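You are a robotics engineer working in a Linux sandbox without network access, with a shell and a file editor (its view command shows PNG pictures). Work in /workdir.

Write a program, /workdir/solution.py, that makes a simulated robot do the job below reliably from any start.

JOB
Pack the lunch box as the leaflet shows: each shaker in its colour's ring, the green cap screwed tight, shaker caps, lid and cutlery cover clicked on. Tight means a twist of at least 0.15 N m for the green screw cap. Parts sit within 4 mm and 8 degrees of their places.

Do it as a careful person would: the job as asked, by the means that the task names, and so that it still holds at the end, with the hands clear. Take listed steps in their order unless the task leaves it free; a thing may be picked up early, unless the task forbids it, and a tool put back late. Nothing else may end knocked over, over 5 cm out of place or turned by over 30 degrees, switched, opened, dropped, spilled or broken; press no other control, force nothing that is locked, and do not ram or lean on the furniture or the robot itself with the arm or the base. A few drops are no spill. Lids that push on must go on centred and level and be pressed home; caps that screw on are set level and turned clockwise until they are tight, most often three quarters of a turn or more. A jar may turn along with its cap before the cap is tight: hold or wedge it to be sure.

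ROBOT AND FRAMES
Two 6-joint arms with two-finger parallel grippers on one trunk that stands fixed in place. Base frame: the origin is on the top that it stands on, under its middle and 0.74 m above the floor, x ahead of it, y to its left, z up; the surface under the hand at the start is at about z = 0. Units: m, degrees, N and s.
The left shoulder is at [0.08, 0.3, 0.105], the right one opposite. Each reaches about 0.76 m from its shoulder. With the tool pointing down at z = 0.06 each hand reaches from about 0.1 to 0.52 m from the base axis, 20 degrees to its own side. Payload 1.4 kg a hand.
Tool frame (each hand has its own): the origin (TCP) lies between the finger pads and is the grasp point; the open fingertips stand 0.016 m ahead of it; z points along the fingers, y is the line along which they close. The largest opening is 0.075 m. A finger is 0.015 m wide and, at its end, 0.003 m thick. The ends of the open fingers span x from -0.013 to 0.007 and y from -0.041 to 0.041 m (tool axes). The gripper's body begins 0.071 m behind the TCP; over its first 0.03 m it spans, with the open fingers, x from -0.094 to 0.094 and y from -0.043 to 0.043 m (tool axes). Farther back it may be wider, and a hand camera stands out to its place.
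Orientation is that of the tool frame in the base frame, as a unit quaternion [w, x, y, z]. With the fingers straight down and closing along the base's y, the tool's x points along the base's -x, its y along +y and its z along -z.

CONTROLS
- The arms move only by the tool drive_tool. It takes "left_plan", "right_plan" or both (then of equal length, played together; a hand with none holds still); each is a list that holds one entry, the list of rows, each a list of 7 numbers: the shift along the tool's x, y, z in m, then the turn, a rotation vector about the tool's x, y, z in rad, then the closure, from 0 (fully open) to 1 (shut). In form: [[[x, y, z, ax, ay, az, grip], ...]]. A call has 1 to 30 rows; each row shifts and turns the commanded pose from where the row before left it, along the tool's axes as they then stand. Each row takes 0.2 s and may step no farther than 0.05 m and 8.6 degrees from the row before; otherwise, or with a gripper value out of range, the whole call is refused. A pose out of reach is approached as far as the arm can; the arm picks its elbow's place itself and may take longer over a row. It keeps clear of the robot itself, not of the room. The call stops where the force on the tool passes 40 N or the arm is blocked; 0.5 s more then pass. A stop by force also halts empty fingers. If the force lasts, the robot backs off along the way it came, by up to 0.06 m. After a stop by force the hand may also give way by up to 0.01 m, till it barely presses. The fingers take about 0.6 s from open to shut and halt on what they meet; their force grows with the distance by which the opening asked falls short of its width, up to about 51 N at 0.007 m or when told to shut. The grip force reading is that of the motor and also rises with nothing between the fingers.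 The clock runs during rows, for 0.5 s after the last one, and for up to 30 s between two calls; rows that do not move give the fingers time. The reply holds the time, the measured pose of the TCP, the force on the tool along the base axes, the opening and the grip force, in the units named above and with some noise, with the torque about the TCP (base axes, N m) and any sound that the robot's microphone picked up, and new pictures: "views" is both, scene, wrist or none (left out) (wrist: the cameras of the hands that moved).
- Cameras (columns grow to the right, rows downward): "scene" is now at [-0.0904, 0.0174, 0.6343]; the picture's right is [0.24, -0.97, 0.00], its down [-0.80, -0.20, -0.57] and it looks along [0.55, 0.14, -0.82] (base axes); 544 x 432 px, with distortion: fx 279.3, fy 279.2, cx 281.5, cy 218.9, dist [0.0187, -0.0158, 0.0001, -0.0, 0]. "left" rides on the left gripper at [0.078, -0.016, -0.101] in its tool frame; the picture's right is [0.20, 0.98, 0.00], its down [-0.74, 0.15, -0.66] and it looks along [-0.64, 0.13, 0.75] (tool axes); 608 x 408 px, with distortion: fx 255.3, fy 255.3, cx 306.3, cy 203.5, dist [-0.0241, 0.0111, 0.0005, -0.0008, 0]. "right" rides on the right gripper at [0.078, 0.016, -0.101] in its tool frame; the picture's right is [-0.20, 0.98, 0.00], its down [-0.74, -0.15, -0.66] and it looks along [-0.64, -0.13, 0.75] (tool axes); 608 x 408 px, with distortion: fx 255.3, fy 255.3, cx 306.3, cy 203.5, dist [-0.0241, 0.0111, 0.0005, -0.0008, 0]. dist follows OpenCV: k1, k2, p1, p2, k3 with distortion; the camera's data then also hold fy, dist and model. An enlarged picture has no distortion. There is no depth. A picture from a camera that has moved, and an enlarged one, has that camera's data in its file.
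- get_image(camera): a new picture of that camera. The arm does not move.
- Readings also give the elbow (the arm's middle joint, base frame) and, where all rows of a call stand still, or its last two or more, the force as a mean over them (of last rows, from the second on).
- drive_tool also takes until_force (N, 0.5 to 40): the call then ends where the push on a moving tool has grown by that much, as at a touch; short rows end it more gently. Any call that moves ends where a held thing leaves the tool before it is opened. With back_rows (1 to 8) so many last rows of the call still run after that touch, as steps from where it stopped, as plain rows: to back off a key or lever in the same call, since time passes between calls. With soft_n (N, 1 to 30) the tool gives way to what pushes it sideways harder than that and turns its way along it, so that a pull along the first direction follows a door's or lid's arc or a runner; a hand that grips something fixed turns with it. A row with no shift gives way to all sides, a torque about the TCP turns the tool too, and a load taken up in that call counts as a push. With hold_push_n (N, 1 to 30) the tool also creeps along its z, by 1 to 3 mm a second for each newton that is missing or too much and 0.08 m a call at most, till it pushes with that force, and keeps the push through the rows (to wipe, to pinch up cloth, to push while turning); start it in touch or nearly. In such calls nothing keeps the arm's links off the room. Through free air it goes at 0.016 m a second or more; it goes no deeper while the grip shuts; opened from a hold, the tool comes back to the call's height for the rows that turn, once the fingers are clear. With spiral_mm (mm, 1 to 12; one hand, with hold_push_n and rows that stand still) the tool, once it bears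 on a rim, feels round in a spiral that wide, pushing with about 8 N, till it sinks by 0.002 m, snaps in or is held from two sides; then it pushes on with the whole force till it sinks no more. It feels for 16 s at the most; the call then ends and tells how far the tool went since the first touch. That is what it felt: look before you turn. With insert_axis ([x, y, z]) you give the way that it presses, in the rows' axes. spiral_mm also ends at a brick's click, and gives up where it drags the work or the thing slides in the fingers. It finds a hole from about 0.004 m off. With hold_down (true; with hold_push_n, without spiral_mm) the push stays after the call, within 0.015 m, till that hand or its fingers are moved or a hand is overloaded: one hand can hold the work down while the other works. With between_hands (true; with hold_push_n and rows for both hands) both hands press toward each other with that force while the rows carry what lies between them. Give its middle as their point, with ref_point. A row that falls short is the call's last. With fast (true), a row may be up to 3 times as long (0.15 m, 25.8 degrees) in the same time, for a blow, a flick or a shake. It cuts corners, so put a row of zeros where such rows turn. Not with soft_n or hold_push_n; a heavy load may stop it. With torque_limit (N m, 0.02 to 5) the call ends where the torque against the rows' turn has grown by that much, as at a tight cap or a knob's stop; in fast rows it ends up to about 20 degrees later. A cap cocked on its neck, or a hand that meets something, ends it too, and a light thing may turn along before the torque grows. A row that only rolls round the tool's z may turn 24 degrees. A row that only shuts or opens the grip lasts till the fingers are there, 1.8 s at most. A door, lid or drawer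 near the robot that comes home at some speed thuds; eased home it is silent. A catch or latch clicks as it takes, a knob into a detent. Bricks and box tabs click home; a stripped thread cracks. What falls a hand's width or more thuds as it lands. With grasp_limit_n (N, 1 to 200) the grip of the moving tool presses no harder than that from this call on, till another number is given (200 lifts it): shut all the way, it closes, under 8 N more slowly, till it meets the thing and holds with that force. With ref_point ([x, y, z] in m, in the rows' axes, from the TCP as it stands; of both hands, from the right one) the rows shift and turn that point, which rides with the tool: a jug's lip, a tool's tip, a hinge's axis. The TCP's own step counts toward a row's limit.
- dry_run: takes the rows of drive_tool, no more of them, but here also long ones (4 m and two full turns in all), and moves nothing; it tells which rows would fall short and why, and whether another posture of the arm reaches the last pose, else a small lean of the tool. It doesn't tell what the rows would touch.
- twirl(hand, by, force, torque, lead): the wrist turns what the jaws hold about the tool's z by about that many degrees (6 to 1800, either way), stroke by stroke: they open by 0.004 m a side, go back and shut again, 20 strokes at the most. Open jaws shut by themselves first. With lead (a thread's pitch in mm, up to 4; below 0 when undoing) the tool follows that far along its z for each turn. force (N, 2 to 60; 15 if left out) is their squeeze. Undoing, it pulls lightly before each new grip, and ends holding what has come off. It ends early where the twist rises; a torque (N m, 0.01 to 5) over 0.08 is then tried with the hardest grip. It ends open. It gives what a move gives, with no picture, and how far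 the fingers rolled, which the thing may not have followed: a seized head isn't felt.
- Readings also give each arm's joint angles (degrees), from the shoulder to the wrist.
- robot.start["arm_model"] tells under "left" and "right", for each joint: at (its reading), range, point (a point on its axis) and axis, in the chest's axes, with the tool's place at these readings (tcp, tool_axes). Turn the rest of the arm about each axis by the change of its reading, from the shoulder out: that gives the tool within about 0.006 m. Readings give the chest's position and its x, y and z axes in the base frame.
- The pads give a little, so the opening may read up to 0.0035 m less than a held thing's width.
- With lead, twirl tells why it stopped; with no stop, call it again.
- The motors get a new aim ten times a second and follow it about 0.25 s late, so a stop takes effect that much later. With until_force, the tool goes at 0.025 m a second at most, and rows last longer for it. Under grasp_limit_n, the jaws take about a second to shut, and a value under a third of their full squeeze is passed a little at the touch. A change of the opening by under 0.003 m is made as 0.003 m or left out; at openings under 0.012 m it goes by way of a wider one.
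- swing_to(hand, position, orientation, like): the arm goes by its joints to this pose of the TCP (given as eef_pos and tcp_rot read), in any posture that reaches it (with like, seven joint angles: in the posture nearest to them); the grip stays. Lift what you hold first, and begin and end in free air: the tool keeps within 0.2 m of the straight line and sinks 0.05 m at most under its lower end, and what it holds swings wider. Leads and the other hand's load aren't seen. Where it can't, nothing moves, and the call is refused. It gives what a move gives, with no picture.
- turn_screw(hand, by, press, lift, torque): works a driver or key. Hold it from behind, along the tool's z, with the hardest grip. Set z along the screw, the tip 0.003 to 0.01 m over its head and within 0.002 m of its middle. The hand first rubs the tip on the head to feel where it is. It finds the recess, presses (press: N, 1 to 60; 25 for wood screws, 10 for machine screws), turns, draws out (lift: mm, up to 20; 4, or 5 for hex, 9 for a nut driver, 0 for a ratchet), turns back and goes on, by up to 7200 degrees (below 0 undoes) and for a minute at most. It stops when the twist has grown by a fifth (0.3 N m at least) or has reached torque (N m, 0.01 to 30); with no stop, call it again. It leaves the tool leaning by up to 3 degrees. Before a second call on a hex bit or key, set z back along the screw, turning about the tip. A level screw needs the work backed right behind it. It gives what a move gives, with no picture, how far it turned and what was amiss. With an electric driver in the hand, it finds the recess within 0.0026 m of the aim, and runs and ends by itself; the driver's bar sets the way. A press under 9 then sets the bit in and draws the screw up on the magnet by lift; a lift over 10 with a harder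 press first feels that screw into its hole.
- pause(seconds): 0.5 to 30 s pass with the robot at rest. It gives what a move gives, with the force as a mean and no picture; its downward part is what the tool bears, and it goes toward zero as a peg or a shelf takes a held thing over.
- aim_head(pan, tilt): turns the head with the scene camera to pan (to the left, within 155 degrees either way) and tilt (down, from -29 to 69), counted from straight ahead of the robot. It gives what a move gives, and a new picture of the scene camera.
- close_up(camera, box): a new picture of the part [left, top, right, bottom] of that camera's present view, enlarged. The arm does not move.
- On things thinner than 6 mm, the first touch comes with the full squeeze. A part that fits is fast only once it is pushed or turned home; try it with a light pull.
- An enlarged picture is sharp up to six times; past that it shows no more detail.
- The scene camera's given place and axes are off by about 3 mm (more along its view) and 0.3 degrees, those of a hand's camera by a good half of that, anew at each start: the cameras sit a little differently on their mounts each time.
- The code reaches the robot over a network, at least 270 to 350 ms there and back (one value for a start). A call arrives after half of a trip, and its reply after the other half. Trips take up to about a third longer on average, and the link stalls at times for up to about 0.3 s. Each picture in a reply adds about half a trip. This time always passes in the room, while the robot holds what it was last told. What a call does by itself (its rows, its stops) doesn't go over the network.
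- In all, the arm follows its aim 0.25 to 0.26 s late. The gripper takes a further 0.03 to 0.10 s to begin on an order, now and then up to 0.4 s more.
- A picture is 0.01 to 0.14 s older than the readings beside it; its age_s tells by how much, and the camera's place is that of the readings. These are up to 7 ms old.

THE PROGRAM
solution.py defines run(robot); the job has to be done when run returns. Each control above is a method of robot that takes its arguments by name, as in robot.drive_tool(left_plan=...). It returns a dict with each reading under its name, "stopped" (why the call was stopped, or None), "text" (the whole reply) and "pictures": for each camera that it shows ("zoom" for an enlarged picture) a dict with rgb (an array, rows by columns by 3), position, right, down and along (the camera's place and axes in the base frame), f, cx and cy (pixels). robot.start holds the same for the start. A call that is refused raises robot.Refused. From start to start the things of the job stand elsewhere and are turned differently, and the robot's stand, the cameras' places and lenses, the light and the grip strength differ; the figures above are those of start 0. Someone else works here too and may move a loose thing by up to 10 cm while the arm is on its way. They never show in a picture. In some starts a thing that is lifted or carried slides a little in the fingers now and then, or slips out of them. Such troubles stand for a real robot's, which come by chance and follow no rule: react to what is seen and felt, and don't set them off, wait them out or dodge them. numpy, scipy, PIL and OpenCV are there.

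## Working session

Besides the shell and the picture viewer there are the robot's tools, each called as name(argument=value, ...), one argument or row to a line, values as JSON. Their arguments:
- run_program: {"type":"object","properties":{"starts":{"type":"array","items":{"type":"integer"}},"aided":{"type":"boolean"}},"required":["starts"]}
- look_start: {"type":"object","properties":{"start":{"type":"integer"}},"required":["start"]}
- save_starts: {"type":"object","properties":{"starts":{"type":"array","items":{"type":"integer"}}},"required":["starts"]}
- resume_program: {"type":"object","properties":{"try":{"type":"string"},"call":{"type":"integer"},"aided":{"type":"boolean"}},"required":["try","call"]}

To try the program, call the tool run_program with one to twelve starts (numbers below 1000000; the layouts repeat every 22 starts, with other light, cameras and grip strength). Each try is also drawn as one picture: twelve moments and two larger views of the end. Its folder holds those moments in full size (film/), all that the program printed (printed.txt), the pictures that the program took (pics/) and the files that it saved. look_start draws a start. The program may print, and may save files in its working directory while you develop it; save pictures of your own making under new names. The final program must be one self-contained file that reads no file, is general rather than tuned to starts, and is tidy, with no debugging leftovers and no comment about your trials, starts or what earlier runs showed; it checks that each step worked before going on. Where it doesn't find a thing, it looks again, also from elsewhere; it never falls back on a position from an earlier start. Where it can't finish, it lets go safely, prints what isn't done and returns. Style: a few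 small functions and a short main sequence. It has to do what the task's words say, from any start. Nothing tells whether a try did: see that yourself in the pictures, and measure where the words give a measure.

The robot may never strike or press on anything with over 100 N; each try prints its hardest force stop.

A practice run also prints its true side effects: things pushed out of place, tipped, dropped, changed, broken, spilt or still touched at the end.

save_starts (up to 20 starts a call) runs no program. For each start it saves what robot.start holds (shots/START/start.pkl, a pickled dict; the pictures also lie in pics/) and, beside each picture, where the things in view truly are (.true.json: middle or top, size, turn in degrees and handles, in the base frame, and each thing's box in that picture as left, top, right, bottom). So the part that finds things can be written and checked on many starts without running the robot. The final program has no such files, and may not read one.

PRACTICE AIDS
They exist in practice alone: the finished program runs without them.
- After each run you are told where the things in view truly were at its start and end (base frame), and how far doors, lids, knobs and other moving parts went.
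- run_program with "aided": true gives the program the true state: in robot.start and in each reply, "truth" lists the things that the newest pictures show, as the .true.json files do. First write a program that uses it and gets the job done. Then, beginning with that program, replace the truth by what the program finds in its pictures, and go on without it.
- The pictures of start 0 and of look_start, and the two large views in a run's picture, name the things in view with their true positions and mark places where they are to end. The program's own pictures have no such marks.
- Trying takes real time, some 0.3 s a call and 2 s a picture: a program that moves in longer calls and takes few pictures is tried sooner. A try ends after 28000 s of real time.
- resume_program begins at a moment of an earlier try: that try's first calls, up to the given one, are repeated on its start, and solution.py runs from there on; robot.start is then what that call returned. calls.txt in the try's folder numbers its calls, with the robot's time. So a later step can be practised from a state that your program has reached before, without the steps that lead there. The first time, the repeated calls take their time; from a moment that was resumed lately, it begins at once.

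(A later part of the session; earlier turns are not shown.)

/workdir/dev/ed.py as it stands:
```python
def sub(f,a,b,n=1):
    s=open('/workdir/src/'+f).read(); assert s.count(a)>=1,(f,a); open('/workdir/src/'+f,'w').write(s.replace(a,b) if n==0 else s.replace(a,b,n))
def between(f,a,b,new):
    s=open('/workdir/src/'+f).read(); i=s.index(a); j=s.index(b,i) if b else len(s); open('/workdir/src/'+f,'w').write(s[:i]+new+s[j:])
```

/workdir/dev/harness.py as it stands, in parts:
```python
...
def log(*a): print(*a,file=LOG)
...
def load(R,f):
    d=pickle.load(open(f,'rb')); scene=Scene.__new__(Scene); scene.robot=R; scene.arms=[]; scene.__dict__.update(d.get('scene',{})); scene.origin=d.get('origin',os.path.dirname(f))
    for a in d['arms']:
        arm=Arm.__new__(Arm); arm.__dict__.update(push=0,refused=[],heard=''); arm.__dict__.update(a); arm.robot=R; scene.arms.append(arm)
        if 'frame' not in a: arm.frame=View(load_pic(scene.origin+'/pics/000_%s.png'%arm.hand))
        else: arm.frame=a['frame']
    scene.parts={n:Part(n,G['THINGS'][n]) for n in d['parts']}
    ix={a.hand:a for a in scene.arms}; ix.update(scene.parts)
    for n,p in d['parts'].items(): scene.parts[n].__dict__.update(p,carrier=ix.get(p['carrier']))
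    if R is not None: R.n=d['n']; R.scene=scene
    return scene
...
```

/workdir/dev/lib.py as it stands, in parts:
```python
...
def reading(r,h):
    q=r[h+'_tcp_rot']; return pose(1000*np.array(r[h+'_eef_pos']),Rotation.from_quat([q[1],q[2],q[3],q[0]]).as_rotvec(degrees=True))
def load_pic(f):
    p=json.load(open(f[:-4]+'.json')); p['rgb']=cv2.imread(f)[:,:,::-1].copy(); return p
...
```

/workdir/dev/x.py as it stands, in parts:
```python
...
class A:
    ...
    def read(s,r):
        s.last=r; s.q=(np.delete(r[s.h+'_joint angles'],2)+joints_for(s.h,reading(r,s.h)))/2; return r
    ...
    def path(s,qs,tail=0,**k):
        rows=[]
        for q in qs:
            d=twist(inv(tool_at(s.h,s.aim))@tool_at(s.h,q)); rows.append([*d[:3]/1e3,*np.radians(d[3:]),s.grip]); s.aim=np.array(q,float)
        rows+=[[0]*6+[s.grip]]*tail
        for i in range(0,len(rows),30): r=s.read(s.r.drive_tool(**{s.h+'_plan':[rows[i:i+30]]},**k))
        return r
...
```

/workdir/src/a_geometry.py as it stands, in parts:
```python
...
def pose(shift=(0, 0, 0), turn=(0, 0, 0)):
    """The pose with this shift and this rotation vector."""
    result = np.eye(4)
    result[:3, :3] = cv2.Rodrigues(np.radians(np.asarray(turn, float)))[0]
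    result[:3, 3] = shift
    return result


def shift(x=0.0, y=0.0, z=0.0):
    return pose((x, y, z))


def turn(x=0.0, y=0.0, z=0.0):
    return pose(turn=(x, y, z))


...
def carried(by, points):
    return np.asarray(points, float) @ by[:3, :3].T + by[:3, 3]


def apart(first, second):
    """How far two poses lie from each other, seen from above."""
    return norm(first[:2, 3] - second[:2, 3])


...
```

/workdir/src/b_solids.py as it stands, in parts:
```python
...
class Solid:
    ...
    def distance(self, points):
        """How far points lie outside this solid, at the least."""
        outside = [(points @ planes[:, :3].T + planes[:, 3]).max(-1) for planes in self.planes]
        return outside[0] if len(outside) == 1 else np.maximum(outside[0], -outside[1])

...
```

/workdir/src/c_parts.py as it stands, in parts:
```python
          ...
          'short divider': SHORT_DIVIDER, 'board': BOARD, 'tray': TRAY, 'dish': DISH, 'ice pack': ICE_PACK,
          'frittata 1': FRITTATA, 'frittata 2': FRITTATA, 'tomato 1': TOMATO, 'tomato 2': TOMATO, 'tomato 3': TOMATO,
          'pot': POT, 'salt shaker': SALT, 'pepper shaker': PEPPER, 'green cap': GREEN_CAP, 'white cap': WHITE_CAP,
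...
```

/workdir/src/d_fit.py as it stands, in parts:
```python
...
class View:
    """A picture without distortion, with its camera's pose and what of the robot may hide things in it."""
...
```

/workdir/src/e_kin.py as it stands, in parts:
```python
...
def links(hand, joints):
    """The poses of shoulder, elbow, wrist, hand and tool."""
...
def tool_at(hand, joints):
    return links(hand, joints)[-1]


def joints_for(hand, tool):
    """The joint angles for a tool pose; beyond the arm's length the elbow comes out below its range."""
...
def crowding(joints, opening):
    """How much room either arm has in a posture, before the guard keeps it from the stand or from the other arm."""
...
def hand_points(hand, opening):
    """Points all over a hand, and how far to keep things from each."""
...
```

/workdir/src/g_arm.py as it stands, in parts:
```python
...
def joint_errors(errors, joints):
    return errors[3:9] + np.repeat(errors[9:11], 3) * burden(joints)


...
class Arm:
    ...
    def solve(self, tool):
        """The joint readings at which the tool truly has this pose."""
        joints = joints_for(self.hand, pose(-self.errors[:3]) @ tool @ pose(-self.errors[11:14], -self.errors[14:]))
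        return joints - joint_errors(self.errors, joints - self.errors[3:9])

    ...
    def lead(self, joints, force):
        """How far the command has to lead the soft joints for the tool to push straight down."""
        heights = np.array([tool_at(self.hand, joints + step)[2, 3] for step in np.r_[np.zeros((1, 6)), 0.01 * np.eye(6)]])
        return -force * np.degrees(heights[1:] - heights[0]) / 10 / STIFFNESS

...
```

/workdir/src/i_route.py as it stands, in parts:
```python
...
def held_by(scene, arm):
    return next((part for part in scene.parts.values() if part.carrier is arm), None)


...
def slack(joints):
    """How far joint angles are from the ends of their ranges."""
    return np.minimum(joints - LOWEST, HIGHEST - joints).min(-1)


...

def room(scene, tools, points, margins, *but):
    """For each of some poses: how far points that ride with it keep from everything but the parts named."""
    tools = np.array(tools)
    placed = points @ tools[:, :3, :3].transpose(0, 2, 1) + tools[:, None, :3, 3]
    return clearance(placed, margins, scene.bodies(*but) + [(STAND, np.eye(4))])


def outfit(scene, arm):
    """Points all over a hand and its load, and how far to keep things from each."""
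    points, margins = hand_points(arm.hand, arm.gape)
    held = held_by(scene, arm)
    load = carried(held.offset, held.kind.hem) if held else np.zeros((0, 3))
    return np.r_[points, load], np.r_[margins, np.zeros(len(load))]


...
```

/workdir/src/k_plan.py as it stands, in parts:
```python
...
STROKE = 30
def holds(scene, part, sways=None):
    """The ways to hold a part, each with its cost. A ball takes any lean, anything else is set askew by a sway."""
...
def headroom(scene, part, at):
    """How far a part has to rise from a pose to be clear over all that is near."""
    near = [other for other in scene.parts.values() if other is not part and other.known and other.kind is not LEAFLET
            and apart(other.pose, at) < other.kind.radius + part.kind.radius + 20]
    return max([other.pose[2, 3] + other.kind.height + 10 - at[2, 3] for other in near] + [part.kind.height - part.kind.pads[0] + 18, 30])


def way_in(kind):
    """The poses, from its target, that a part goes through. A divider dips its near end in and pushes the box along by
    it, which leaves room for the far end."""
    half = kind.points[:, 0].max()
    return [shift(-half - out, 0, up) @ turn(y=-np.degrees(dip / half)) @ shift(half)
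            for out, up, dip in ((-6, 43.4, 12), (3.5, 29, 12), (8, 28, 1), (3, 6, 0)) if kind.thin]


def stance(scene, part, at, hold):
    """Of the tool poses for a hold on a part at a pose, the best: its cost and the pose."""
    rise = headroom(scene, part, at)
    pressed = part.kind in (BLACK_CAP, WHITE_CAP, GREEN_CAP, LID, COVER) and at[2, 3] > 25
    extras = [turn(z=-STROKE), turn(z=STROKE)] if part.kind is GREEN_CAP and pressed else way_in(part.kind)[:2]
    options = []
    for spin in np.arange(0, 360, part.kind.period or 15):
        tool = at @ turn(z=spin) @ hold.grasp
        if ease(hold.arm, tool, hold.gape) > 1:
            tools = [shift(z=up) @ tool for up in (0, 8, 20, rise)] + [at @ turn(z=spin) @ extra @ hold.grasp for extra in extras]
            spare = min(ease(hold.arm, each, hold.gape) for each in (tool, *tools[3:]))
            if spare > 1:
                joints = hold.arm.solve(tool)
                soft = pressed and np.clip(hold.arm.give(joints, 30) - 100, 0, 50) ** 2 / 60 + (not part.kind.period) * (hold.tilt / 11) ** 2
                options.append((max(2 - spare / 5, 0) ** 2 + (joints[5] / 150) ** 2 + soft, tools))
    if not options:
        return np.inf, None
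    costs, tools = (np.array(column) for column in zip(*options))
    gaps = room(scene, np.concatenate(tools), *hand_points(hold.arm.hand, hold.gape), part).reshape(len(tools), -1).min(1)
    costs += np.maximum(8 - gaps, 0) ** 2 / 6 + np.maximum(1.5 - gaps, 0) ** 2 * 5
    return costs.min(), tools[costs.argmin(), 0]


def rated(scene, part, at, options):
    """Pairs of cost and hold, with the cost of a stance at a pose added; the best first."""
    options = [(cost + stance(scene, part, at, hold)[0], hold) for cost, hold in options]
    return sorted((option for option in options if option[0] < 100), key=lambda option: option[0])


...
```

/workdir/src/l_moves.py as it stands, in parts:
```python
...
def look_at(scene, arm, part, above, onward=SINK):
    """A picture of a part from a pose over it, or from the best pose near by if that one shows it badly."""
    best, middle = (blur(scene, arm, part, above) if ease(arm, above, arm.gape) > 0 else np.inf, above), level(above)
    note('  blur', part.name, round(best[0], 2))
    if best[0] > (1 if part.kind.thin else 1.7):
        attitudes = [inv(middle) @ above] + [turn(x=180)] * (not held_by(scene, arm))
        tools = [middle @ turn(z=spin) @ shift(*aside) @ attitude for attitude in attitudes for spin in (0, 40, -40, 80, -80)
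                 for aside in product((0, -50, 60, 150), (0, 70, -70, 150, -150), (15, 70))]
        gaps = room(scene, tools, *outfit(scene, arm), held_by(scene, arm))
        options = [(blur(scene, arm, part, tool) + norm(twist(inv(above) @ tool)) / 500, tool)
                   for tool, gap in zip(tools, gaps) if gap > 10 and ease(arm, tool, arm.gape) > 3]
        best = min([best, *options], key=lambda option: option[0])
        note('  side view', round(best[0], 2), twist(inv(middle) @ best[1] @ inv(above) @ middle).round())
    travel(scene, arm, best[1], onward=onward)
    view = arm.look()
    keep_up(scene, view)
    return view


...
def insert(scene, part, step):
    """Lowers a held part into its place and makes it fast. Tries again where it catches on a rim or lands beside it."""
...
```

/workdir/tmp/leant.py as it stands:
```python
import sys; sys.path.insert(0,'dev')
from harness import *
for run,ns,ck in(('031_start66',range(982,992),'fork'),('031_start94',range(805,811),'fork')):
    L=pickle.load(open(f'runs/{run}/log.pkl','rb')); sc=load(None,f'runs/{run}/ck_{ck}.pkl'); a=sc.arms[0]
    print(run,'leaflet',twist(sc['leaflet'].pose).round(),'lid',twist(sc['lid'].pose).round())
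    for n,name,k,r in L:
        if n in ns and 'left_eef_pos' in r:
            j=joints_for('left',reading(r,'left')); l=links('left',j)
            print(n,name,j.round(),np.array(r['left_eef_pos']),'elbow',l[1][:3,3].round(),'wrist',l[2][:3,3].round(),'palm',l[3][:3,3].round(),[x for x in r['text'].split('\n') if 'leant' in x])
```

```bash
cd /workdir; python3 - <<'E'
s=open('dev/harness.py').read()
s=s.replace("""arm.frame=View(load_pic(scene.origin+'/pics/000_%s.png'%arm.hand))""","""arm.frame=View(R.r.get_image(camera=arm.hand)['pictures'][arm.hand] if hasattr(R,'r') else load_pic('/workdir/start0/pics/000_%s.png'%arm.hand))""")
open('dev/harness.py','w').write(s)
E
ls start0/pics; python3 tmp/leant.py; rm -rf fits log.txt
```

```text
000_left.json
000_left.png
000_right.json
000_right.png
000_scene.json
000_scene.png
031_start66 leaflet [548. 257.  -0.   0.   0.   1.] lid [303. 254.  33.  -1.   1. -97.]
982 drive_tool [ -18.   58.   47.   70.  124. -103.] [0.51 0.59 0.06] elbow [291. 377. 245.] wrist [531. 457. 241.] palm [537. 459. 167.] []
984 drive_tool [ -17.   57.   55.   61.  133. -102.] [0.52 0.59 0.05] elbow [291. 369. 250.] wrist [530. 441. 215.] palm [539. 443. 142.] []
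985 drive_tool [ -17.   57.   57.   58.  133. -102.] [0.52 0.59 0.04] elbow [291. 369. 249.] wrist [529. 441. 206.] palm [539. 444. 133.] ['the left forearm leant on something, up to 5 N']
986 drive_tool [ -17.   57.   57.   58.  134. -102.] [0.52 0.59 0.04] elbow [291. 369. 248.] wrist [529. 441. 203.] palm [539. 444. 130.] []
987 drive_tool [ -17.   58.   57.   58.  134. -102.] [0.52 0.59 0.04] elbow [293. 370. 246.] wrist [530. 441. 198.] palm [540. 444. 125.] ['the left forearm leant on something, up to 10 N']
988 drive_tool [ -17.   58.   57.   58.  134. -102.] [0.52 0.59 0.04] elbow [293. 370. 246.] wrist [530. 441. 198.] palm [540. 444. 125.] ['the left forearm leant on something, up to 4 N']
989 drive_tool [ -17.   58.   57.   57.  134. -102.] [0.52 0.59 0.04] elbow [293. 370. 246.] wrist [530. 442. 198.] palm [540. 445. 125.] ['the left forearm leant on something, up to 4 N']
990 drive_tool [ -17.   58.   56.   58.  134. -102.] [0.52 0.59 0.04] elbow [293. 370. 245.] wrist [531. 442. 199.] palm [541. 445. 126.] []
991 drive_tool [ -17.   56.   54.   63.  134. -102.] [0.52 0.59 0.06] elbow [289. 369. 252.] wrist [529. 441. 225.] palm [538. 444. 152.] []
031_start94 leaflet [548. 349.  -0.  -0.   0.  -0.] lid [268. 369.  34.   1.   1. 113.]
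805 drive_tool [-43.  52.  55.  36.  98.  15.] [0.48 0.71 0.04] elbow [226. 456. 268.] wrist [410. 628. 253.] palm [443. 658. 194.] []
806 drive_tool [-43.  52.  55.  36.  98.  15.] [0.48 0.71 0.04] elbow [226. 456. 268.] wrist [410. 628. 253.] palm [443. 658. 194.] []
807 drive_tool [-43.  52.  50.  42.  98.  15.] [0.48 0.71 0.06] elbow [226. 455. 268.] wrist [411. 627. 278.] palm [443. 657. 218.] []
808 drive_tool [-48. -45. 130.  80.  55. -69.] [0.18 0.35 0.14] elbow [-51. 178. 293.] wrist [110. 355. 374.] palm [122. 368. 302.] ['the left upper arm leant on something, up to 5 N']
```

```bash
cd /workdir; cat > tmp/leant.py <<'E'
import sys; sys.path.insert(0,'dev')
from harness import *
run='031_start94'
L=pickle.load(open(f'runs/{run}/log.pkl','rb')); 
for n,name,k,r in L:
    if n in (806,807,808,809,810,811) and name=='drive_tool':
        h='left' if 'left_plan' in k else 'right'
        print(n,h,r['text'][-900:] if n==808 else '', r['right_joint angles'])
        if n==808:
            t=prev
            for row in k['left_plan'][0]:
                t=t@pose(*np.split(np.array(row[:6])/ROW_UNITS,2)); j=joints_for('left',t); print(j.round(),t[:3,3].round(),links('left',j)[1][:3,3].round(),round(crowding(j,11)))
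    if 'left_eef_pos' in r: prev=reading(r,'left')
E
python3 tmp/leant.py; rm -rf fits log.txt
```

```text
806 left  [-74.3, -15.9, 0.0, 76.0, 74.6, 89.3, 0.9]
807 left  [-74.2, -15.9, 0.0, 76.0, 74.6, 89.3, 0.9]
808 left 4, 0.3462, 0.143]
left_tcp_rot: [0.315, 0.215, 0.923, -0.051]
left_contact_force: [0.5, 2.2, 1.6]
left_mean force: [-0.14, 2.17, 1.99]
left_moment: [-0.02, 0.04, -0.06]
left_opening: 0.011
left_grasp_force: 51.6
left_joint angles: [-47.6, -44.6, 0.0, 129.8, 80.2, 55.4, -69.2]
left_elbow: [-0.0511, 0.1782, 0.2929]
right_eef_pos: [0.1359, -0.5594, 0.3325]
right_tcp_rot: [0.312, 0.561, 0.732, -0.226]
right_contact_force: [0.5, -0.7, 0.4]
right_mean force: [-0.14, -0.53, 0.74]
right_moment: [0.01, 0.01, 0.0]
right_opening: 0.075
right_grasp_force: 0.1
right_joint angles: [-74.2, -15.9, 0.0, 76.0, 74.6, 89.4, 1.0]
right_elbow: [0.046, -0.2499, 0.3591]
left joints allow a turn about the tool's z of: [40.0, -40.0]
the left upper arm leant on something, up to 5 N
chest position: [-0.0001, -0.0001, 0.105]
chest axes: [[1.0, 0.0, 0.0], [0.0, 1.0, 0.0], [0.0, 0.0, 1.0]]
head pan, tilt: [40.9, 58.1] [-74.2, -15.9, 0.0, 76.0, 74.6, 89.4, 1.0]
[-43.  54.  42.  52.  98.  15.] [472. 702.  65.] [232. 460. 258.] 361
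[-43.  57.  35.  61.  98.  15.] [461. 691.  71.] [236. 464. 250.] 351
[-43.  58.  29.  70.  99.  15.] [447. 678.  78.] [239. 467. 244.] 340
[-43.  58.  29.  70.  99.  15.] [447. 678.  78.] [239. 467. 244.] 340
[-43.  51.  35.  72.  95.   8.] [428. 659. 113.] [223. 454. 273.] 319
[-44.  42.  43.  74.  91.   1.] [406. 636. 143.] [202. 436. 301.] 293
[-44.  33.  51.  75.  87.  -6.] [381. 610. 169.] [177. 415. 326.] 265
[-45.  24.  60.  76.  83. -14.] [355. 581. 190.] [150. 390. 346.] 237
[-46.  15.  69.  77.  79. -21.] [327. 551. 204.] [122. 363. 360.] 210
[-46.   6.  78.  77.  76. -28.] [300. 518. 213.] [ 92. 334. 368.] 182
[-47.  -3.  87.  78.  72. -35.] [274. 486. 214.] [ 65. 305. 369.] 155
[-47. -12.  96.  79.  68. -42.] [249. 454. 209.] [ 38. 276. 364.] 127
[-48. -20. 105.  80.  65. -49.] [227. 422. 198.] [ 12. 248. 353.] 98
[-48. -29. 114.  81.  61. -57.] [206. 392. 182.] [-12. 220. 336.] 68
[-49. -37. 122.  82.  58. -64.] [189. 363. 162.] [-32. 194. 314.] 38
[-50. -46. 131.  83.  54. -72.] [174. 337. 137.] [-49. 170. 288.] 10
[-50. -46. 131.  83.  54. -72.] [174. 337. 137.] [-49. 170. 288.] 10
[-51. -43. 128.  85.  53. -73.] [179. 341. 147.] [-40. 175. 298.] 17
[-51. -43. 128.  85.  53. -73.] [179. 341. 147.] [-40. 175. 298.] 17
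[-50. -45. 130.  82.  55. -72.] [177. 343. 140.] [-47. 172. 291.] 15
[-50. -46. 131.  82.  55. -71.] [177. 343. 138.] [-49. 172. 290.] 15
[-49. -46. 131.  82.  55. -71.] [177. 343. 137.] [-51. 171. 289.] 14
[-49. -46. 131.  81.  56. -71.] [176. 343. 136.] [-51. 171. 288.] 14
[-49. -46. 131.  81.  56. -71.] [176. 343. 136.] [-51. 171. 288.] 14
[-49. -46. 131.  81.  56. -71.] [176. 343. 136.] [-51. 171. 288.] 14
811 left  [-74.2, -15.9, 0.0, 76.0, 74.5, 89.4, 1.0]
```

View /workdir/runs/031_start94/film.png

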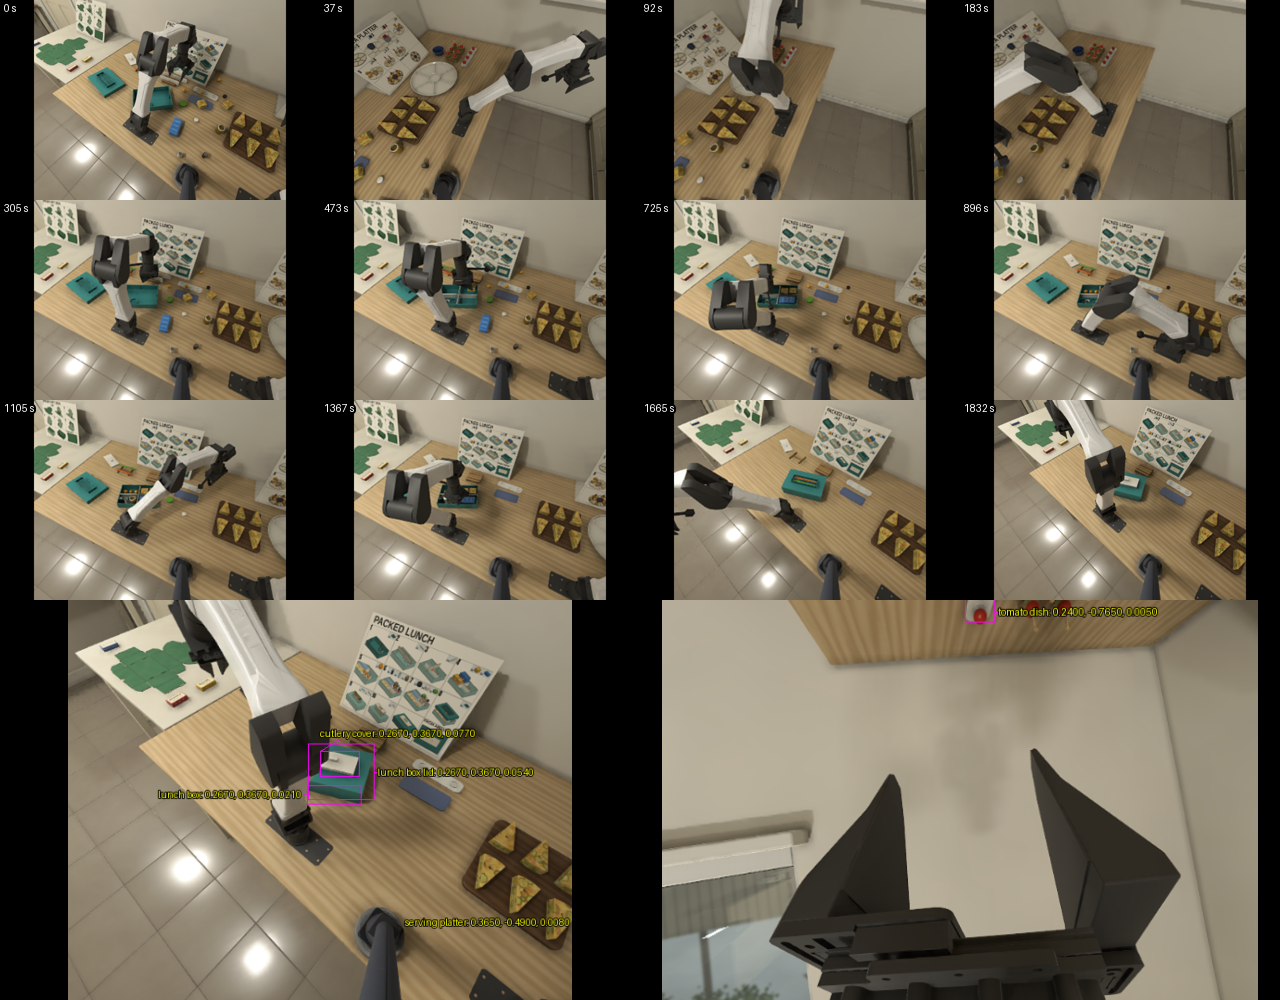

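```bash
cd /workdir; cat > tmp/leant.py <<'E'
import sys; sys.path.insert(0,'dev')
from harness import *
W=np.array([(0,0,0),(55,0,-70),(30,0,-70)])
for run in sorted(glob.glob('runs/031_*'))+sorted(glob.glob('runs/028_*')):
    L=pickle.load(open(f'{run}/log.pkl','rb')); sc=load(None,f'{run}/ck_calibrated.pkl'); lf=sc['leaflet']; out=[]
    for n,name,k,r in L:
        for a in sc.arms:
          if a.hand+'_eef_pos' in r and a.hand+'_plan' in k:
            j=joints_for(a.hand,reading(r,a.hand)); w=pose(a.errors[:3])@links(a.hand,j+joint_errors(a.errors,j))[2]
            d=LEAFLET.solids[1].distance(carried(inv(lf.pose)@w,W))
            out.append((round(d[1]),n,round(d[0]),round(d[2]),'leant' in r['text']))
    print(run,sorted(out)[:9 if '031_start66' in run else 2])
E
python3 tmp/leant.py; rm -rf fits log.txt; grep -h -A1 "settle" runs/031_*/log.txt | grep "settle" | awk '$2>0' | sed 's/  */ /g' | sort -k2,2n -k3,3n | tr '\n' ';'; echo;  grep -h "settle" runs/031_*/log.txt | awk '$2==0{print int($3+100.5)-100}' | sort -n | uniq -c | tr '\n' ';'
```

```text
runs/031_start100 [(56, 744, 137, 76, False), (56, 745, 137, 76, False)]
runs/031_start102 [(73, 755, 148, 79, False), (74, 752, 149, 80, False)]
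runs/031_start105 [(80, 510, 140, 73, False), (80, 513, 153, 83, False)]
runs/031_start106 [(108, 92, 194, 126, False), (121, 751, 201, 141, False)]
runs/031_start66 [(38, 988, 123, 56, True), (38, 990, 123, 56, False), (39, 987, 123, 57, True), (39, 989, 123, 57, True), (42, 986, 127, 60, False), (43, 985, 128, 61, True), (44, 917, 128, 63, False), (45, 916, 129, 64, False), (45, 918, 128, 63, False)]
runs/031_start82 [(85, 317, 81, 83, False), (86, 319, 82, 84, False)]
runs/031_start94 [(82, 306, 149, 79, False), (82, 307, 148, 79, False)]
runs/031_start95 [(69, 309, 155, 87, False), (69, 310, 155, 87, False)]
runs/031_start96 [(99, 692, 182, 121, False), (99, 693, 181, 121, False)]
runs/031_start97 [(89, 333, 170, 110, False), (89, 334, 169, 109, False)]
runs/028_start55 [(89, 269, 122, 90, False), (89, 270, 141, 90, False)]
runs/028_start66 [(82, 299, 160, 90, False), (83, 298, 162, 92, False)]
runs/028_start67 [(77, 232, 160, 96, False), (78, 231, 161, 97, False)]
runs/028_start68 [(138, 107, 220, 160, False), (138, 108, 220, 160, False)]
runs/028_start69 [(113, 635, 190, 129, False), (113, 636, 190, 129, False)]
runs/028_start70 [(68, 270, 150, 90, False), (68, 278, 139, 78, False)]
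runs/028_start71 [(105, 460, 127, 110, False), (106, 461, 127, 111, False)]
runs/028_start76 [(72, 481, 137, 80, False), (73, 476, 151, 84, False)]
runs/028_start81 [(94, 96, 175, 115, False), (95, 95, 176, 116, False)]
runs/028_start82 [(49, 552, 114, 63, False), (51, 462, 113, 62, False)]
 settle 4 3.6 [ 0.1 0.5 -5.6]; settle 4 3.6 [ 8.6 2.2 -8. ]; settle 4 3.6 [-1.3 0.8 -5.2]; settle 4 3.9 [ 0.9 0. -5.3]; settle 4 3.9 [-3.6 0. -5.5]; settle 4 4.2 [ 0.1 -0.4 -7. ]; settle 4 4.3 [ 0.9 -0.2 -5.1]; settle 4 4.5 [ 0.5 1. -5.5]; settle 4 4.9 [-4.8 -0.1 -5.4]; settle 4 5.0 [-1.5 -0.4 -6.3]; settle 4 5.1 [ 0.5 0.6 -6.4]; settle 4 5.2 [ 0.1 -1.3 -7.1]; settle 4 5.4 [-2.2 -0.4 -5.7]; settle 4 5.5 [-2.1 0. -6.7]; settle 4 5.7 [ 6.1 0.6 -6.6]; settle 4 5.7 [-4.3 1. -5. ]; settle 4 6.0 [ 0.7 0.9 -5.9]; settle 4 6.3 [-5.1 0.7 -5.5]; settle 4 6.6 [ 0.2 1.5 -5.5]; settle 4 6.9 [-2.4 -0.3 -6.9]; settle 4 9.0 [ 5.5 -0.7 -7.9]; settle 8 3.6 [ 5.9 0.4 -7.4];
      1 -1;     23 0;    209 1;     35 2;     32 3;     29 4;     26 5;     17 6;     11 7;      5 8;
```

```bash
cd /workdir; grep -h "TRUE" runs/031_*/log.txt | wc -l; for d in runs/031_*; do echo -n "$d: "; awk '/^---/{n=$2" "$3} /TRUE/{print n,$0}' $d/log.txt | sed 's/  */ /g; s/TRUE//; s/\[ /[/; s/#//' | grep -v stale | grep "frit\|tom\|ice\|spoon\|fork\|green" | cut -d']' -f1 | sed 's/\. / /g; s/frittata/f/; s/tomato/t/' | tr '\n' ';'; echo; done; cat src/j_calibrate.py
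```

```text
179
runs/031_start100: f 1  [-81.3 -36.2 4 -0 ;f 2  [-31.5 -37.4 4 -0 ;ice pack  [-55.3 35.8 4 -1 ;t 1  [88 -37.7 3 -90 ;t 2  [22.9 -35.9 1 119 ;t 3  [54.4 -36.9 -2 -107 ;green cap  [29.7 36.1 38 -39 ;spoon   [0.9 13.3 59 -1 ;fork   [-0.9 -12.3 59 -0 ;
runs/031_start102: f 1  [-81.1 -34.7 4 -180 ;f 2  [-29.4 -34.8 4 88 ;ice pack  [-55.6 36.5 4 -180 ;t 1  [89 -35.3 4 58 ;t 2  [23.8 -35 2 -58 ;t 3  [56.4 -34.4 4 -157 ;green cap  [28.1 36.3 38 83 ;spoon   [-1.2 13.6 59 0 ;fork   [-0.8 -11.3 59 0 ;
runs/031_start105: f 1  [-81.3 -37.2 4 -179 ;f 2  [-30.3 -37 4 -93 ;ice pack  [-55.8 34 4 -0 ;t 1  [88.8 -36.1 1 -134 ;t 2  [21.7 -36.8 2 68 ;t 3  [56.8 -36 -2 -76 ;green cap  [29.2 35 38 -69 ;spoon   [-1.6 12.1 59 -0 ;fork   [-1.5 -14 59 -0 ;
runs/031_start106: f 1  [-81.8 -36.9 4 1 ;f 2  [-30.8 -36.1 4 -89 ;ice pack  [-56.2 34.1 4 180 ;t 1  [89.3 -35.9 3 -55 ;t 2  [23.3 -36.2 2 16 ;t 3  [56.3 -35.1 3 -56 ;green cap  [29.8 36.1 38 49 ;spoon   [-0.5 13 59 0 ;fork   [-0.5 -14 59 0 ;
runs/031_start66: f 1  [-81 -38.2 4 180 ;f 2  [-30.8 -36 4 90 ;ice pack  [-56.7 35.3 4 180 ;t 1  [88.1 -36.5 2 127 ;t 2  [22.5 -35.5 2 66 ;t 3  [54.9 -36.6 1 69 ;green cap  [28.2 36.3 38 -41 ;spoon   [-1.9 13.9 59 0 ;fork   [-0 -14.1 59 1 ;
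runs/031_start82: f 1  [-82 -35 4 0.;f 2  [-31 -35 4 -90.;ice pack  [-56 37 4 180.;t 1  [88 -36 4 -50.;t 2  [23 -36 3 152.;t 3  [56 -36 4 -97.;green cap  [29 37 38 -39.;spoon   [0 13 59 -1.;fork   [-1 -13 59 0.;
runs/031_start94: f 1  [-81.9 -36.9 4 -1 ;f 2  [-31 -34.6 4 -0 ;ice pack  [-55.1 36.4 4 -1 ;t 1  [88.8 -36.6 1 138 ;t 2  [22.4 -36.7 3 -10 ;t 3  [54.2 -36.1 4 100 ;green cap  [29.5 36.3 38 -136 ;spoon   [-1.4 14.7 59 -0 ;fork   [-0.6 -11.7 59 -0 ;
runs/031_start95: f 1  [-81.4 -36.4 4 -89 ;f 2  [-31.3 -37.6 4 87 ;ice pack  [-53.6 34.1 4 0 ;t 1  [89.6 -36.4 4 96 ;t 2  [23.7 -37.6 2 108 ;t 3  [56.6 -36 4 74 ;green cap  [29.4 35.5 38 -13 ;spoon   [0.8 12 59 0 ;fork   [0.2 -13 59 0 ;
runs/031_start96: f 1  [-80 -36 4 -90.;f 2  [-30 -35 4 -90.;ice pack  [-56 35 4 180.;t 1  [89 -35 4 -92.;t 2  [23 -35 3 164.;t 3  [56 -35 4 -110.;green cap  [30 37 38 101.;spoon   [0 13 59 -1.;fork   [1 -13 59 0.;
runs/031_start97: f 1  [-80 -37 4 90.;f 2  [-28 -37 4 0.;ice pack  [-54 34 4 0.;t 1  [90 -37 4 7.;t 2  [23 -36 3 58.;t 3  [56 -37 -2 -72.;green cap  [29 36 38 171.;spoon   [0 12 59 0.;fork   [1 -14 59 0.;
# ---------------------------------------------------------------- calibrating the arms

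def in_sight(view, part, within=420):
    """Whether a view shows a part's middle from near by."""
    way = part.pose[:3, 3] + (0, 0, part.kind.height / 2) - view.eye
    hidden = cast(view.screens, view.eye, way[None] / norm(way))[0][0] < norm(way)
    return norm(way) < within and view.inside(view.pixels(view.eye + way), 15) and not hidden


def viewpoints(scene, arm, landmarks, count):
    """Some tool poses, as unlike as can be, that are well clear of everything and have many landmarks in sight."""
    chance = np.random.default_rng(0)
    places = np.array([part.pose[:3, 3] for part in landmarks])
    worth = np.array([3 if part.kind.radius > 60 else 1 for part in landmarks])
    points, margins = hand_points(arm.hand, WIDEST)
    found = []
    for joints in chance.uniform((-80, -10, 25, 35, 65, -100), (110, 70, 135, 85, 115, 100), (3000, 6)):
        tool = arm.tool(joints)
        local = carried(inv(tool @ arm.mount), places)
        seen = (abs(local[:, :2]) < local[:, 2:] * (1.0, 0.65)).all(1) & (norm(local, axis=1) < 380)
        if 95 < tool[2, 3] < 170 and lean(tool @ DOWN) < 40 and scene.beyond(tool[:3, 3]) < 30 and seen.sum() > 1 and crowding(joints, WIDEST) > 25:
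            found.append((seen @ worth, joints, tool))
    gaps = room(scene, [tool for _, _, tool in found], points, margins + 20)
    found = [item for item, gap in zip(found, gaps) if gap > 19]
    chosen = [max(found, key=lambda item: item[0])]
    while len(chosen) < count:
        chosen.append(max(found, key=lambda item: min(item[0], 5) * min(norm((item[1] - other[1]) / (2, 1, 1.5, 1.5, 1, 3)) for other in chosen)))
    return [tool for _, _, tool in sorted(chosen, key=lambda item: item[1][0])]


def marks(view, part, at):
    """The points of a part that its fit pins down in a view, and their pixels: the middle, or the ends of a big one."""
    points = part.kind.solids[0].middle[None]
    if part.kind.radius > 60:
        points = Outline(view, part.kind.solids, at, most=100).points
        points = points[np.unique((points[:, :2] @ [[1, 1, -1, -1], [1, -1, 1, -1]]).argmax(0))] if len(points) else points
    return [(view, part, point, pixel) for point, pixel in zip(points, view.pixels(carried(at, points)))]


def adjust(arm, sightings):
    """Finds the arm's errors and the landmarks' places that best explain the sightings. Gives the typical miss."""
    views, parts = (list(dict.fromkeys(item[k] for item in sightings)) for k in (0, 1))
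    of_view, of_part = ([among.index(item[k]) for item in sightings] for k, among in enumerate((views, parts)))
    points = np.array([part.pose[:3, :3] @ point for _, part, point, _ in sightings])
    places = np.array([part.pose[:3, 3] for part in parts])
    slopes = np.array([(pixel - view.centre) / view.focal for view, _, _, pixel in sightings])
    spread = np.r_[ERROR_SPREAD, np.ravel([(part.doubt, part.doubt, 3 if part.kind.soft else 0.2, 2) for part in parts])]

    @lru_cache
    def cameras(errors):
        return inv([arm.camera(view.joints, np.array(errors)) for view in views])[of_view]

    def misses(scaled):
        errors, moves = np.split(scaled * spread, [len(ERROR_SPREAD)])
        moves = moves.reshape(-1, 4)
        turned = Rotation.from_euler('z', moves[of_part, 3], degrees=True).apply(points)
        placed = np.c_[turned + (places + moves[:, :3])[of_part], np.ones(len(points))]
        local = np.einsum('nij,nj->ni', cameras(tuple(USUAL_ERRORS + errors)), placed)
        return np.r_[(local[:, :2] / local[:, 2:3] - slopes).ravel() / 0.0025, scaled]

    scaled = np.zeros(len(spread))
    for tolerance in (12, 2):
        scaled = least_squares(misses, scaled, loss='cauchy', f_scale=tolerance, max_nfev=15).x
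    errors, moves = np.split(scaled * spread, [len(ERROR_SPREAD)])
    arm.errors = USUAL_ERRORS + errors
    for view in views:
        arm.place(view)
    return {part: shift(*move[:3]) @ part.pose @ turn(z=move[3]) for part, move in zip(parts, moves.reshape(-1, 4))}, np.median(abs(misses(scaled)[:2 * len(points)]))


def find_fingers(arm, views):
    """Finds where the camera sits on the hand, from the open fingertips in its pictures."""
    views = [copy(view) for view in views]
    for view in views:
        view.pose, view.screens = arm.stated_mount, []
    fit = Fit(views, FINGERTIPS, np.eye(4), (2, 2, 2.5, 0, 0, 0), 5, most=300)
    note(arm.hand, 'fingers', round(fit.score, 2), twist(fit.pose)[:3].round(1))
    arm.mount = inv(fit.pose) @ arm.stated_mount


def calibrate(scene, arm):
    """Looks at the things from many sides, and finds the errors of the arm that make all the pictures agree."""
    landmarks = [part for part in scene.parts.values() if part.known and part.kind.holds and 'divider' not in part.name]
    views = []
    for tool in viewpoints(scene, arm, landmarks, 12):
        with suppress(Trouble):
            travel(scene, arm, tool)
            views.append(arm.look())
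    find_fingers(arm, views[::2])
    pairs = [(view, part) for view in map(arm.place, views) for part in landmarks if in_sight(view, part)]
    found = [(view, part, pick_out(scene, part, [view], part.pose[:2, 3], 45)) for view, part in pairs]
    poses, miss = adjust(arm, [mark for view, part, at in found if at is not None for mark in marks(view, part, at)])
    for span in (6, 2.5):
        sightings = []
        for view, part in pairs:
            loose = (span, span, span, 1, 1, 1) if part.kind.radius > 60 else (span, span, 1, 0, 0, 2)
            fit = Fit([view], part.kind.solids, poses.get(part, part.pose), loose, span, scene.bodies(part), most=250)
            if fit.score > 0.55:
                sightings += marks(view, part, fit.pose)
        poses, miss = adjust(arm, sightings)
        note(arm.hand, len(sightings), round(miss, 2), arm.errors.round(2))
    for part, at in poses.items():
        part.put(at)
        part.doubt = 1.5
    orient(scene, views)
```

```bash
cd /workdir; cp -r src tmp/src_031; grep -n "ease(\|leeway(\|slack(\|settle(" src/*.py dev/*.py tmp/dry.py | cut -c1-170; cat dev/ed.py dev/wrapper.py; cat tmp/dry.py
```

```text
src/g_arm.py:159:    def settle(self, tool):
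src/i_route.py:15:def slack(joints):
src/i_route.py:20:def leeway(arm, joints, opening):
src/i_route.py:25:def ease(arm, tool, opening=WIDEST):
src/i_route.py:28:    spare = slack(joints)
src/i_route.py:29:    return spare if spare < 0 else min(spare, leeway(arm, joints, opening) / 2 + 1.5)
src/i_route.py:51:    gaps = np.minimum(room(scene, tools, *outfit(scene, arm), held_by(scene, arm)), [leeway(arm, joints, arm.gape) + 15 for joints in postures])
src/i_route.py:105:    if slack(joints) < -1:
src/k_plan.py:44:        if ease(hold.arm, tool, hold.gape) > 1:
src/k_plan.py:46:            spare = min(ease(hold.arm, each, hold.gape) for each in (tool, *tools[3:]))
src/l_moves.py:102:    best, middle = (blur(scene, arm, part, above) if ease(arm, above, arm.gape) > 0 else np.inf, above), level(above)
src/l_moves.py:110:                   for tool, gap in zip(tools, gaps) if gap > 10 and ease(arm, tool, arm.gape) > 3]
src/l_moves.py:207:    down = arm.settle(tool) < 4.5
src/l_moves.py:246:    arm.settle(tool)
src/l_moves.py:265:    arm.settle(tool)
src/l_moves.py:295:            if min(ease(arm, each, 0) for each in tools) > 2:
src/l_moves.py:333:                if min(ease(hold.arm, tool, hold.gape) for tool in [shift(z=35) @ tools[0], *tools]) > 2 and \
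src/l_moves.py:463:    arm.settle(tools[-1])
tmp/dry.py:17:    if slack(np.array(path)).min()<-1.5: out.append('!range %s'%np.array(path)[slack(np.array(path)).argmin()].round())
def sub(f,a,b,n=1):
    s=open('/workdir/src/'+f).read(); assert s.count(a)>=1,(f,a); open('/workdir/src/'+f,'w').write(s.replace(a,b) if n==0 else s.replace(a,b,n))
def between(f,a,b,new):
    s=open('/workdir/src/'+f).read(); i=s.index(a); j=s.index(b,i) if b else len(s); open('/workdir/src/'+f,'w').write(s[:i]+new+s[j:])
import sys; sys.path.insert(0,'/workdir/dev')
from harness import *
@main
def run(R):
    scene=R.scene=Scene(R)
    get_ready(scene); save(scene,'calibrated')
    R.aim_head(pan=heading(scene['box'].pose[:,3]-HEAD)*.6,tilt=55)
    log('survey',survey_errors(R,scene))
    work(scene); finish(scene)
"""dry.py N...: runs the job's logic on a layout with perfect arms and sight."""
import sys; sys.path.insert(0,'/workdir/dev')
from lib import *
import lib,re
G=lib.__dict__
class Fake:
    Refused=KeyError
    n=0; last={'left_grasp_force':0,'right_grasp_force':0,'left_contact_force':0,'right_contact_force':0}
    def __init__(s,st): s.start=pickle.load(open('shots/0/start.pkl','rb'))
    def mark(s,*a): pass
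def layout(st):
    if os.path.exists('tmp/layout%d.pkl'%st): return pickle.load(open('tmp/layout%d.pkl'%st,'rb'))
    f=[f for f in sorted(glob.glob('runs/*_start%d/ck_calibrated.pkl'%st))][-1]
    return {n:p['offset'] for n,p in pickle.load(open(f,'rb'))['parts'].items() if p.get('found',True)}
def follow(s,path):
    s.robot.n+=1; s.aim=s.goal=s.joints=path[-1]
    if slack(np.array(path)).min()<-1.5: out.append('!range %s'%np.array(path)[slack(np.array(path)).argmin()].round())
    if min(crowding(j,s.gape) for j in path)<-8: out.append('!crowd %.0f'%min(crowding(j,s.gape) for j in path))
    s.snapped|=s.push>15; s.clench=3; s.torque=.4
    if s.closure<1: s.opening=75*(1-s.closure)
def grip(s,opening,force=200):
    s.robot.n+=1; s.closure=1-opening/75; s.opening=opening or getattr(s,'wanted',0); s.clench=3
Arm.follow,Arm.grip=follow,grip
def look(s,points=None): s.robot.n+=1
Arm.look=look
_take=take
def take(scene,part,hold): hold.arm.wanted=hold.width; _take(scene,part,hold)
G.update(astray=lambda *a:np.zeros(2),take=take,locate=lambda *a:0,keep_up=lambda *a:0,check_hold=lambda *a:1,sight_along=lambda *a:1,verify=lambda *a:0,inspect=lambda *a:0,seek=lambda *a:0)
def pr(*a):
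    if not a: return
    t=' '.join(map(str,a))
    if a[0]=='plan': out.append('| %s %.0f %s%s%s'%(a[1].replace(' divider','D').replace('frittata ','F').replace('tomato ','T').replace(' shaker',''),a[2],a[3] and a[3][0][0],a[3] and a[3][1],'' if a[4] is None else '*'))
    elif a[0]=='Trouble:' or 'Not done' in t or a[0] in('room','draw'): out.append('!!'+t)
    elif 'blur' in t and V: out.append('b%s'%a[2])
    elif 'side view' in t and V: out.append('>%s'%a[1])
G['print']=G['note']=pr
V='-v' in sys.argv
def make(st):
    scene=Scene(Fake(st))
    for n,o in layout(st).items():
        if o is not None: scene[n].put(o)
    for a in scene.arms: a.goal=a.joints=a.aim=TUCKED.copy()
    scene.stake_out()
    return scene
if __name__=='__main__':
  for st in [int(a) for a in sys.argv[1:] if a[0]!='-']:
    out=[]; scene=make(st); t=time.time()
    for s in STEPS:
        if not scene[s.part].known: out.append('?'+s.part); scene.done.add(s.part)
    b=scene['box'].pose
    while True:
        work(scene); left=[s for s in STEPS if s.part not in scene.done]
        if not left: break
        s=left[0]; scene[s.part].put(scene[s.base].pose@s.offset,scene[s.base]); scene.done.add(s.part); out.append('FAILED')
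    finish(scene)
    o=[x for k,x in enumerate(out) if x not in out[max(0,k-3):k] or x[0] in 'b>']
    print(st,twist(b)[[0,1,5]].round(),'%.0fs'%(time.time()-t),scene.robot.n,'calls',' '.join(o))
```

```bash
cd /workdir; cat > tmp/e1.py <<'E'
import sys; sys.path.insert(0,'dev')
from ed import *
between('i_route.py','def slack(','def room(','''def slack(joints):
    """How far joint angles are from the ends of their ranges. A nearly straight elbow adds little reach."""
    return min(*joints - LOWEST, *HIGHEST - joints, max(joints[2] - LOWEST[2], 0) ** 2 / 45)


def leeway(scene, arm, joints, opening):
    """How much room a posture has: before the robot's guard, as reckoned and as met with, between the wrist's motor
    and the leaflet, and between the load and the upper arm."""
    gaps = [crowding(joints, opening)] + [2 * abs(joints - refused).max() - 16 for refused in arm.refused]
    (shoulder, _, wrist, _, tool), leaflet, held = links(arm.hand, joints), scene['leaflet'], held_by(scene, arm)
    if leaflet.known:
        gaps.append(LEAFLET.solids[1].distance(carried(inv(leaflet.pose) @ pose(arm.errors[:3]) @ wrist, (55, 0, -70))) - 58)
    if held and held.kind is not BOX:
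        gaps.append(LIMBS[0][0].distance(carried(inv(shoulder) @ tool @ held.offset, held.kind.hem)).min() - 8)
    return min(gaps)


def ease(scene, arm, tool, opening):
    """How far a pose of the tool is from all limits of the arm, in about degrees."""
    joints = arm.solve(tool)
    spare = slack(joints)
    return spare if spare < 0 else min(spare, leeway(scene, arm, joints, opening) / 2 + 1.5)


''')
sub('i_route.py','''    gaps = np.minimum(room(scene, tools, *outfit(scene, arm), held_by(scene, arm)), [leeway(arm, joints, arm.gape) + 15 for joints in postures])
''','''    gaps = room(scene, tools, *outfit(scene, arm), held_by(scene, arm))
    gaps = np.minimum(gaps, [leeway(scene, arm, joints, arm.gape) + 15 for joints in postures])
''')
sub('k_plan.py','ease(hold.arm','ease(scene, hold.arm',0)
sub('l_moves.py','ease(hold.arm','ease(scene, hold.arm',0)
sub('l_moves.py','ease(arm,','ease(scene, arm,',0)
between('k_plan.py','def stance(','def rated(','''def strain(scene, part, hold, joints):
    """The cost of pressing a part on in a posture: where the arm gives too much, or its aim would meet the guard."""
    aim = joints + hold.arm.lead(joints, 30)
    give = apart(tool_at(hold.arm.hand, aim), tool_at(hold.arm.hand, joints))
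    return np.clip(give - 100, 0, 50) ** 2 / 60 + np.clip(-crowding(aim, hold.width), 0, 30) + (not part.kind.period) * (hold.tilt / 11) ** 2


def stance(scene, part, at, hold):
    """Of the tool poses for a hold on a part at a pose, the best: its cost and the pose."""
    rise = headroom(scene, part, at)
    pressed = part.kind in (BLACK_CAP, WHITE_CAP, GREEN_CAP, LID, COVER) and at[2, 3] > 25
    extras = [turn(z=-STROKE), turn(z=STROKE)] if part.kind is GREEN_CAP and pressed else way_in(part.kind)[:2]
    options = []
    for spin in np.arange(0, 360, part.kind.period or 15):
        tool = at @ turn(z=spin) @ hold.grasp
        if ease(scene, hold.arm, tool, hold.gape) > 1:
            tools = [shift(z=up) @ tool for up in (0, 8, 20, rise)] + [at @ turn(z=spin) @ extra @ hold.grasp for extra in extras]
            spare = min(ease(scene, hold.arm, each, hold.gape) for each in (tool, *tools[3:]))
            if spare > 1:
                joints = hold.arm.solve(tool)
                options.append((max(2 - spare / 5, 0) ** 2 + (joints[5] / 150) ** 2 + (pressed and strain(scene, part, hold, joints)), tools))
    if not options:
        return np.inf, None
    costs, tools = (np.array(column) for column in zip(*options))
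    gaps = room(scene, np.concatenate(tools), *hand_points(hold.arm.hand, hold.gape), part).reshape(len(tools), -1).min(1)
    costs += np.maximum(8 - gaps, 0) ** 2 / 6 + np.maximum(1.5 - gaps, 0) ** 2 * 5
    return costs.min(), tools[costs.argmin(), 0]


''')
E
python3 tmp/e1.py; sed -n 1,66p src/a_geometry.py | grep -n "def apart" -A3; grep -n "give(" src/*.py
cat > tmp/leant.py <<'E'
import sys; sys.path.insert(0,'dev')
from harness import *
sc=load(None,'runs/031_start94/ck_fork.pkl'); a=sc.arms[0]; p=sc['cover']
h=[h for c,h in holds(sc,p) if h.tilt==35 and h.width==12 and h.arm is a][0]; p.carrier=a; p.offset=inv(h.grasp)
for j in([-49,-37,122,82,58,-64],[-50,-46,131,83,54,-72],[-48,-45,130,80,55,-69]): print(leeway(sc,a,np.array(j,float),11))
L=pickle.load(open('runs/031_start66/log.pkl','rb')); sc=load(None,'runs/031_start66/ck_fork.pkl'); a=sc.arms[0]
for n,name,k,r in L:
    if 1047<=n<=1050:
        j=joints_for('left',reading(r,'left')); print(n,j.round(),[round(crowding(j+a.lead(j,f),49)) for f in (0,8,14,20,30)])
E
python3 tmp/leant.py; rm -rf fits log.txt
```

```text
46:def apart(first, second):
47-    """How far two poses lie from each other, seen from above."""
48-    return norm(first[:2, 3] - second[:2, 3])
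49-
src/g_arm.py:121:    def give(self, joints, force):
19.751025499811306
-18.91364309568634
-7.740279452636614
1047 [  9. -24. 134.  39.  91.   3.] [43, 24, 10, -3, -23]
1048 [  9. -24. 135.  39.  92.   3.] [41, 22, 9, -5, -25]
1049 [  9. -24. 135.  39.  92.   3.] [41, 22, 8, -5, -25]
1050 [  9. -24. 136.  38.  92.   3.] [39, 21, 7, -6, -26]
```

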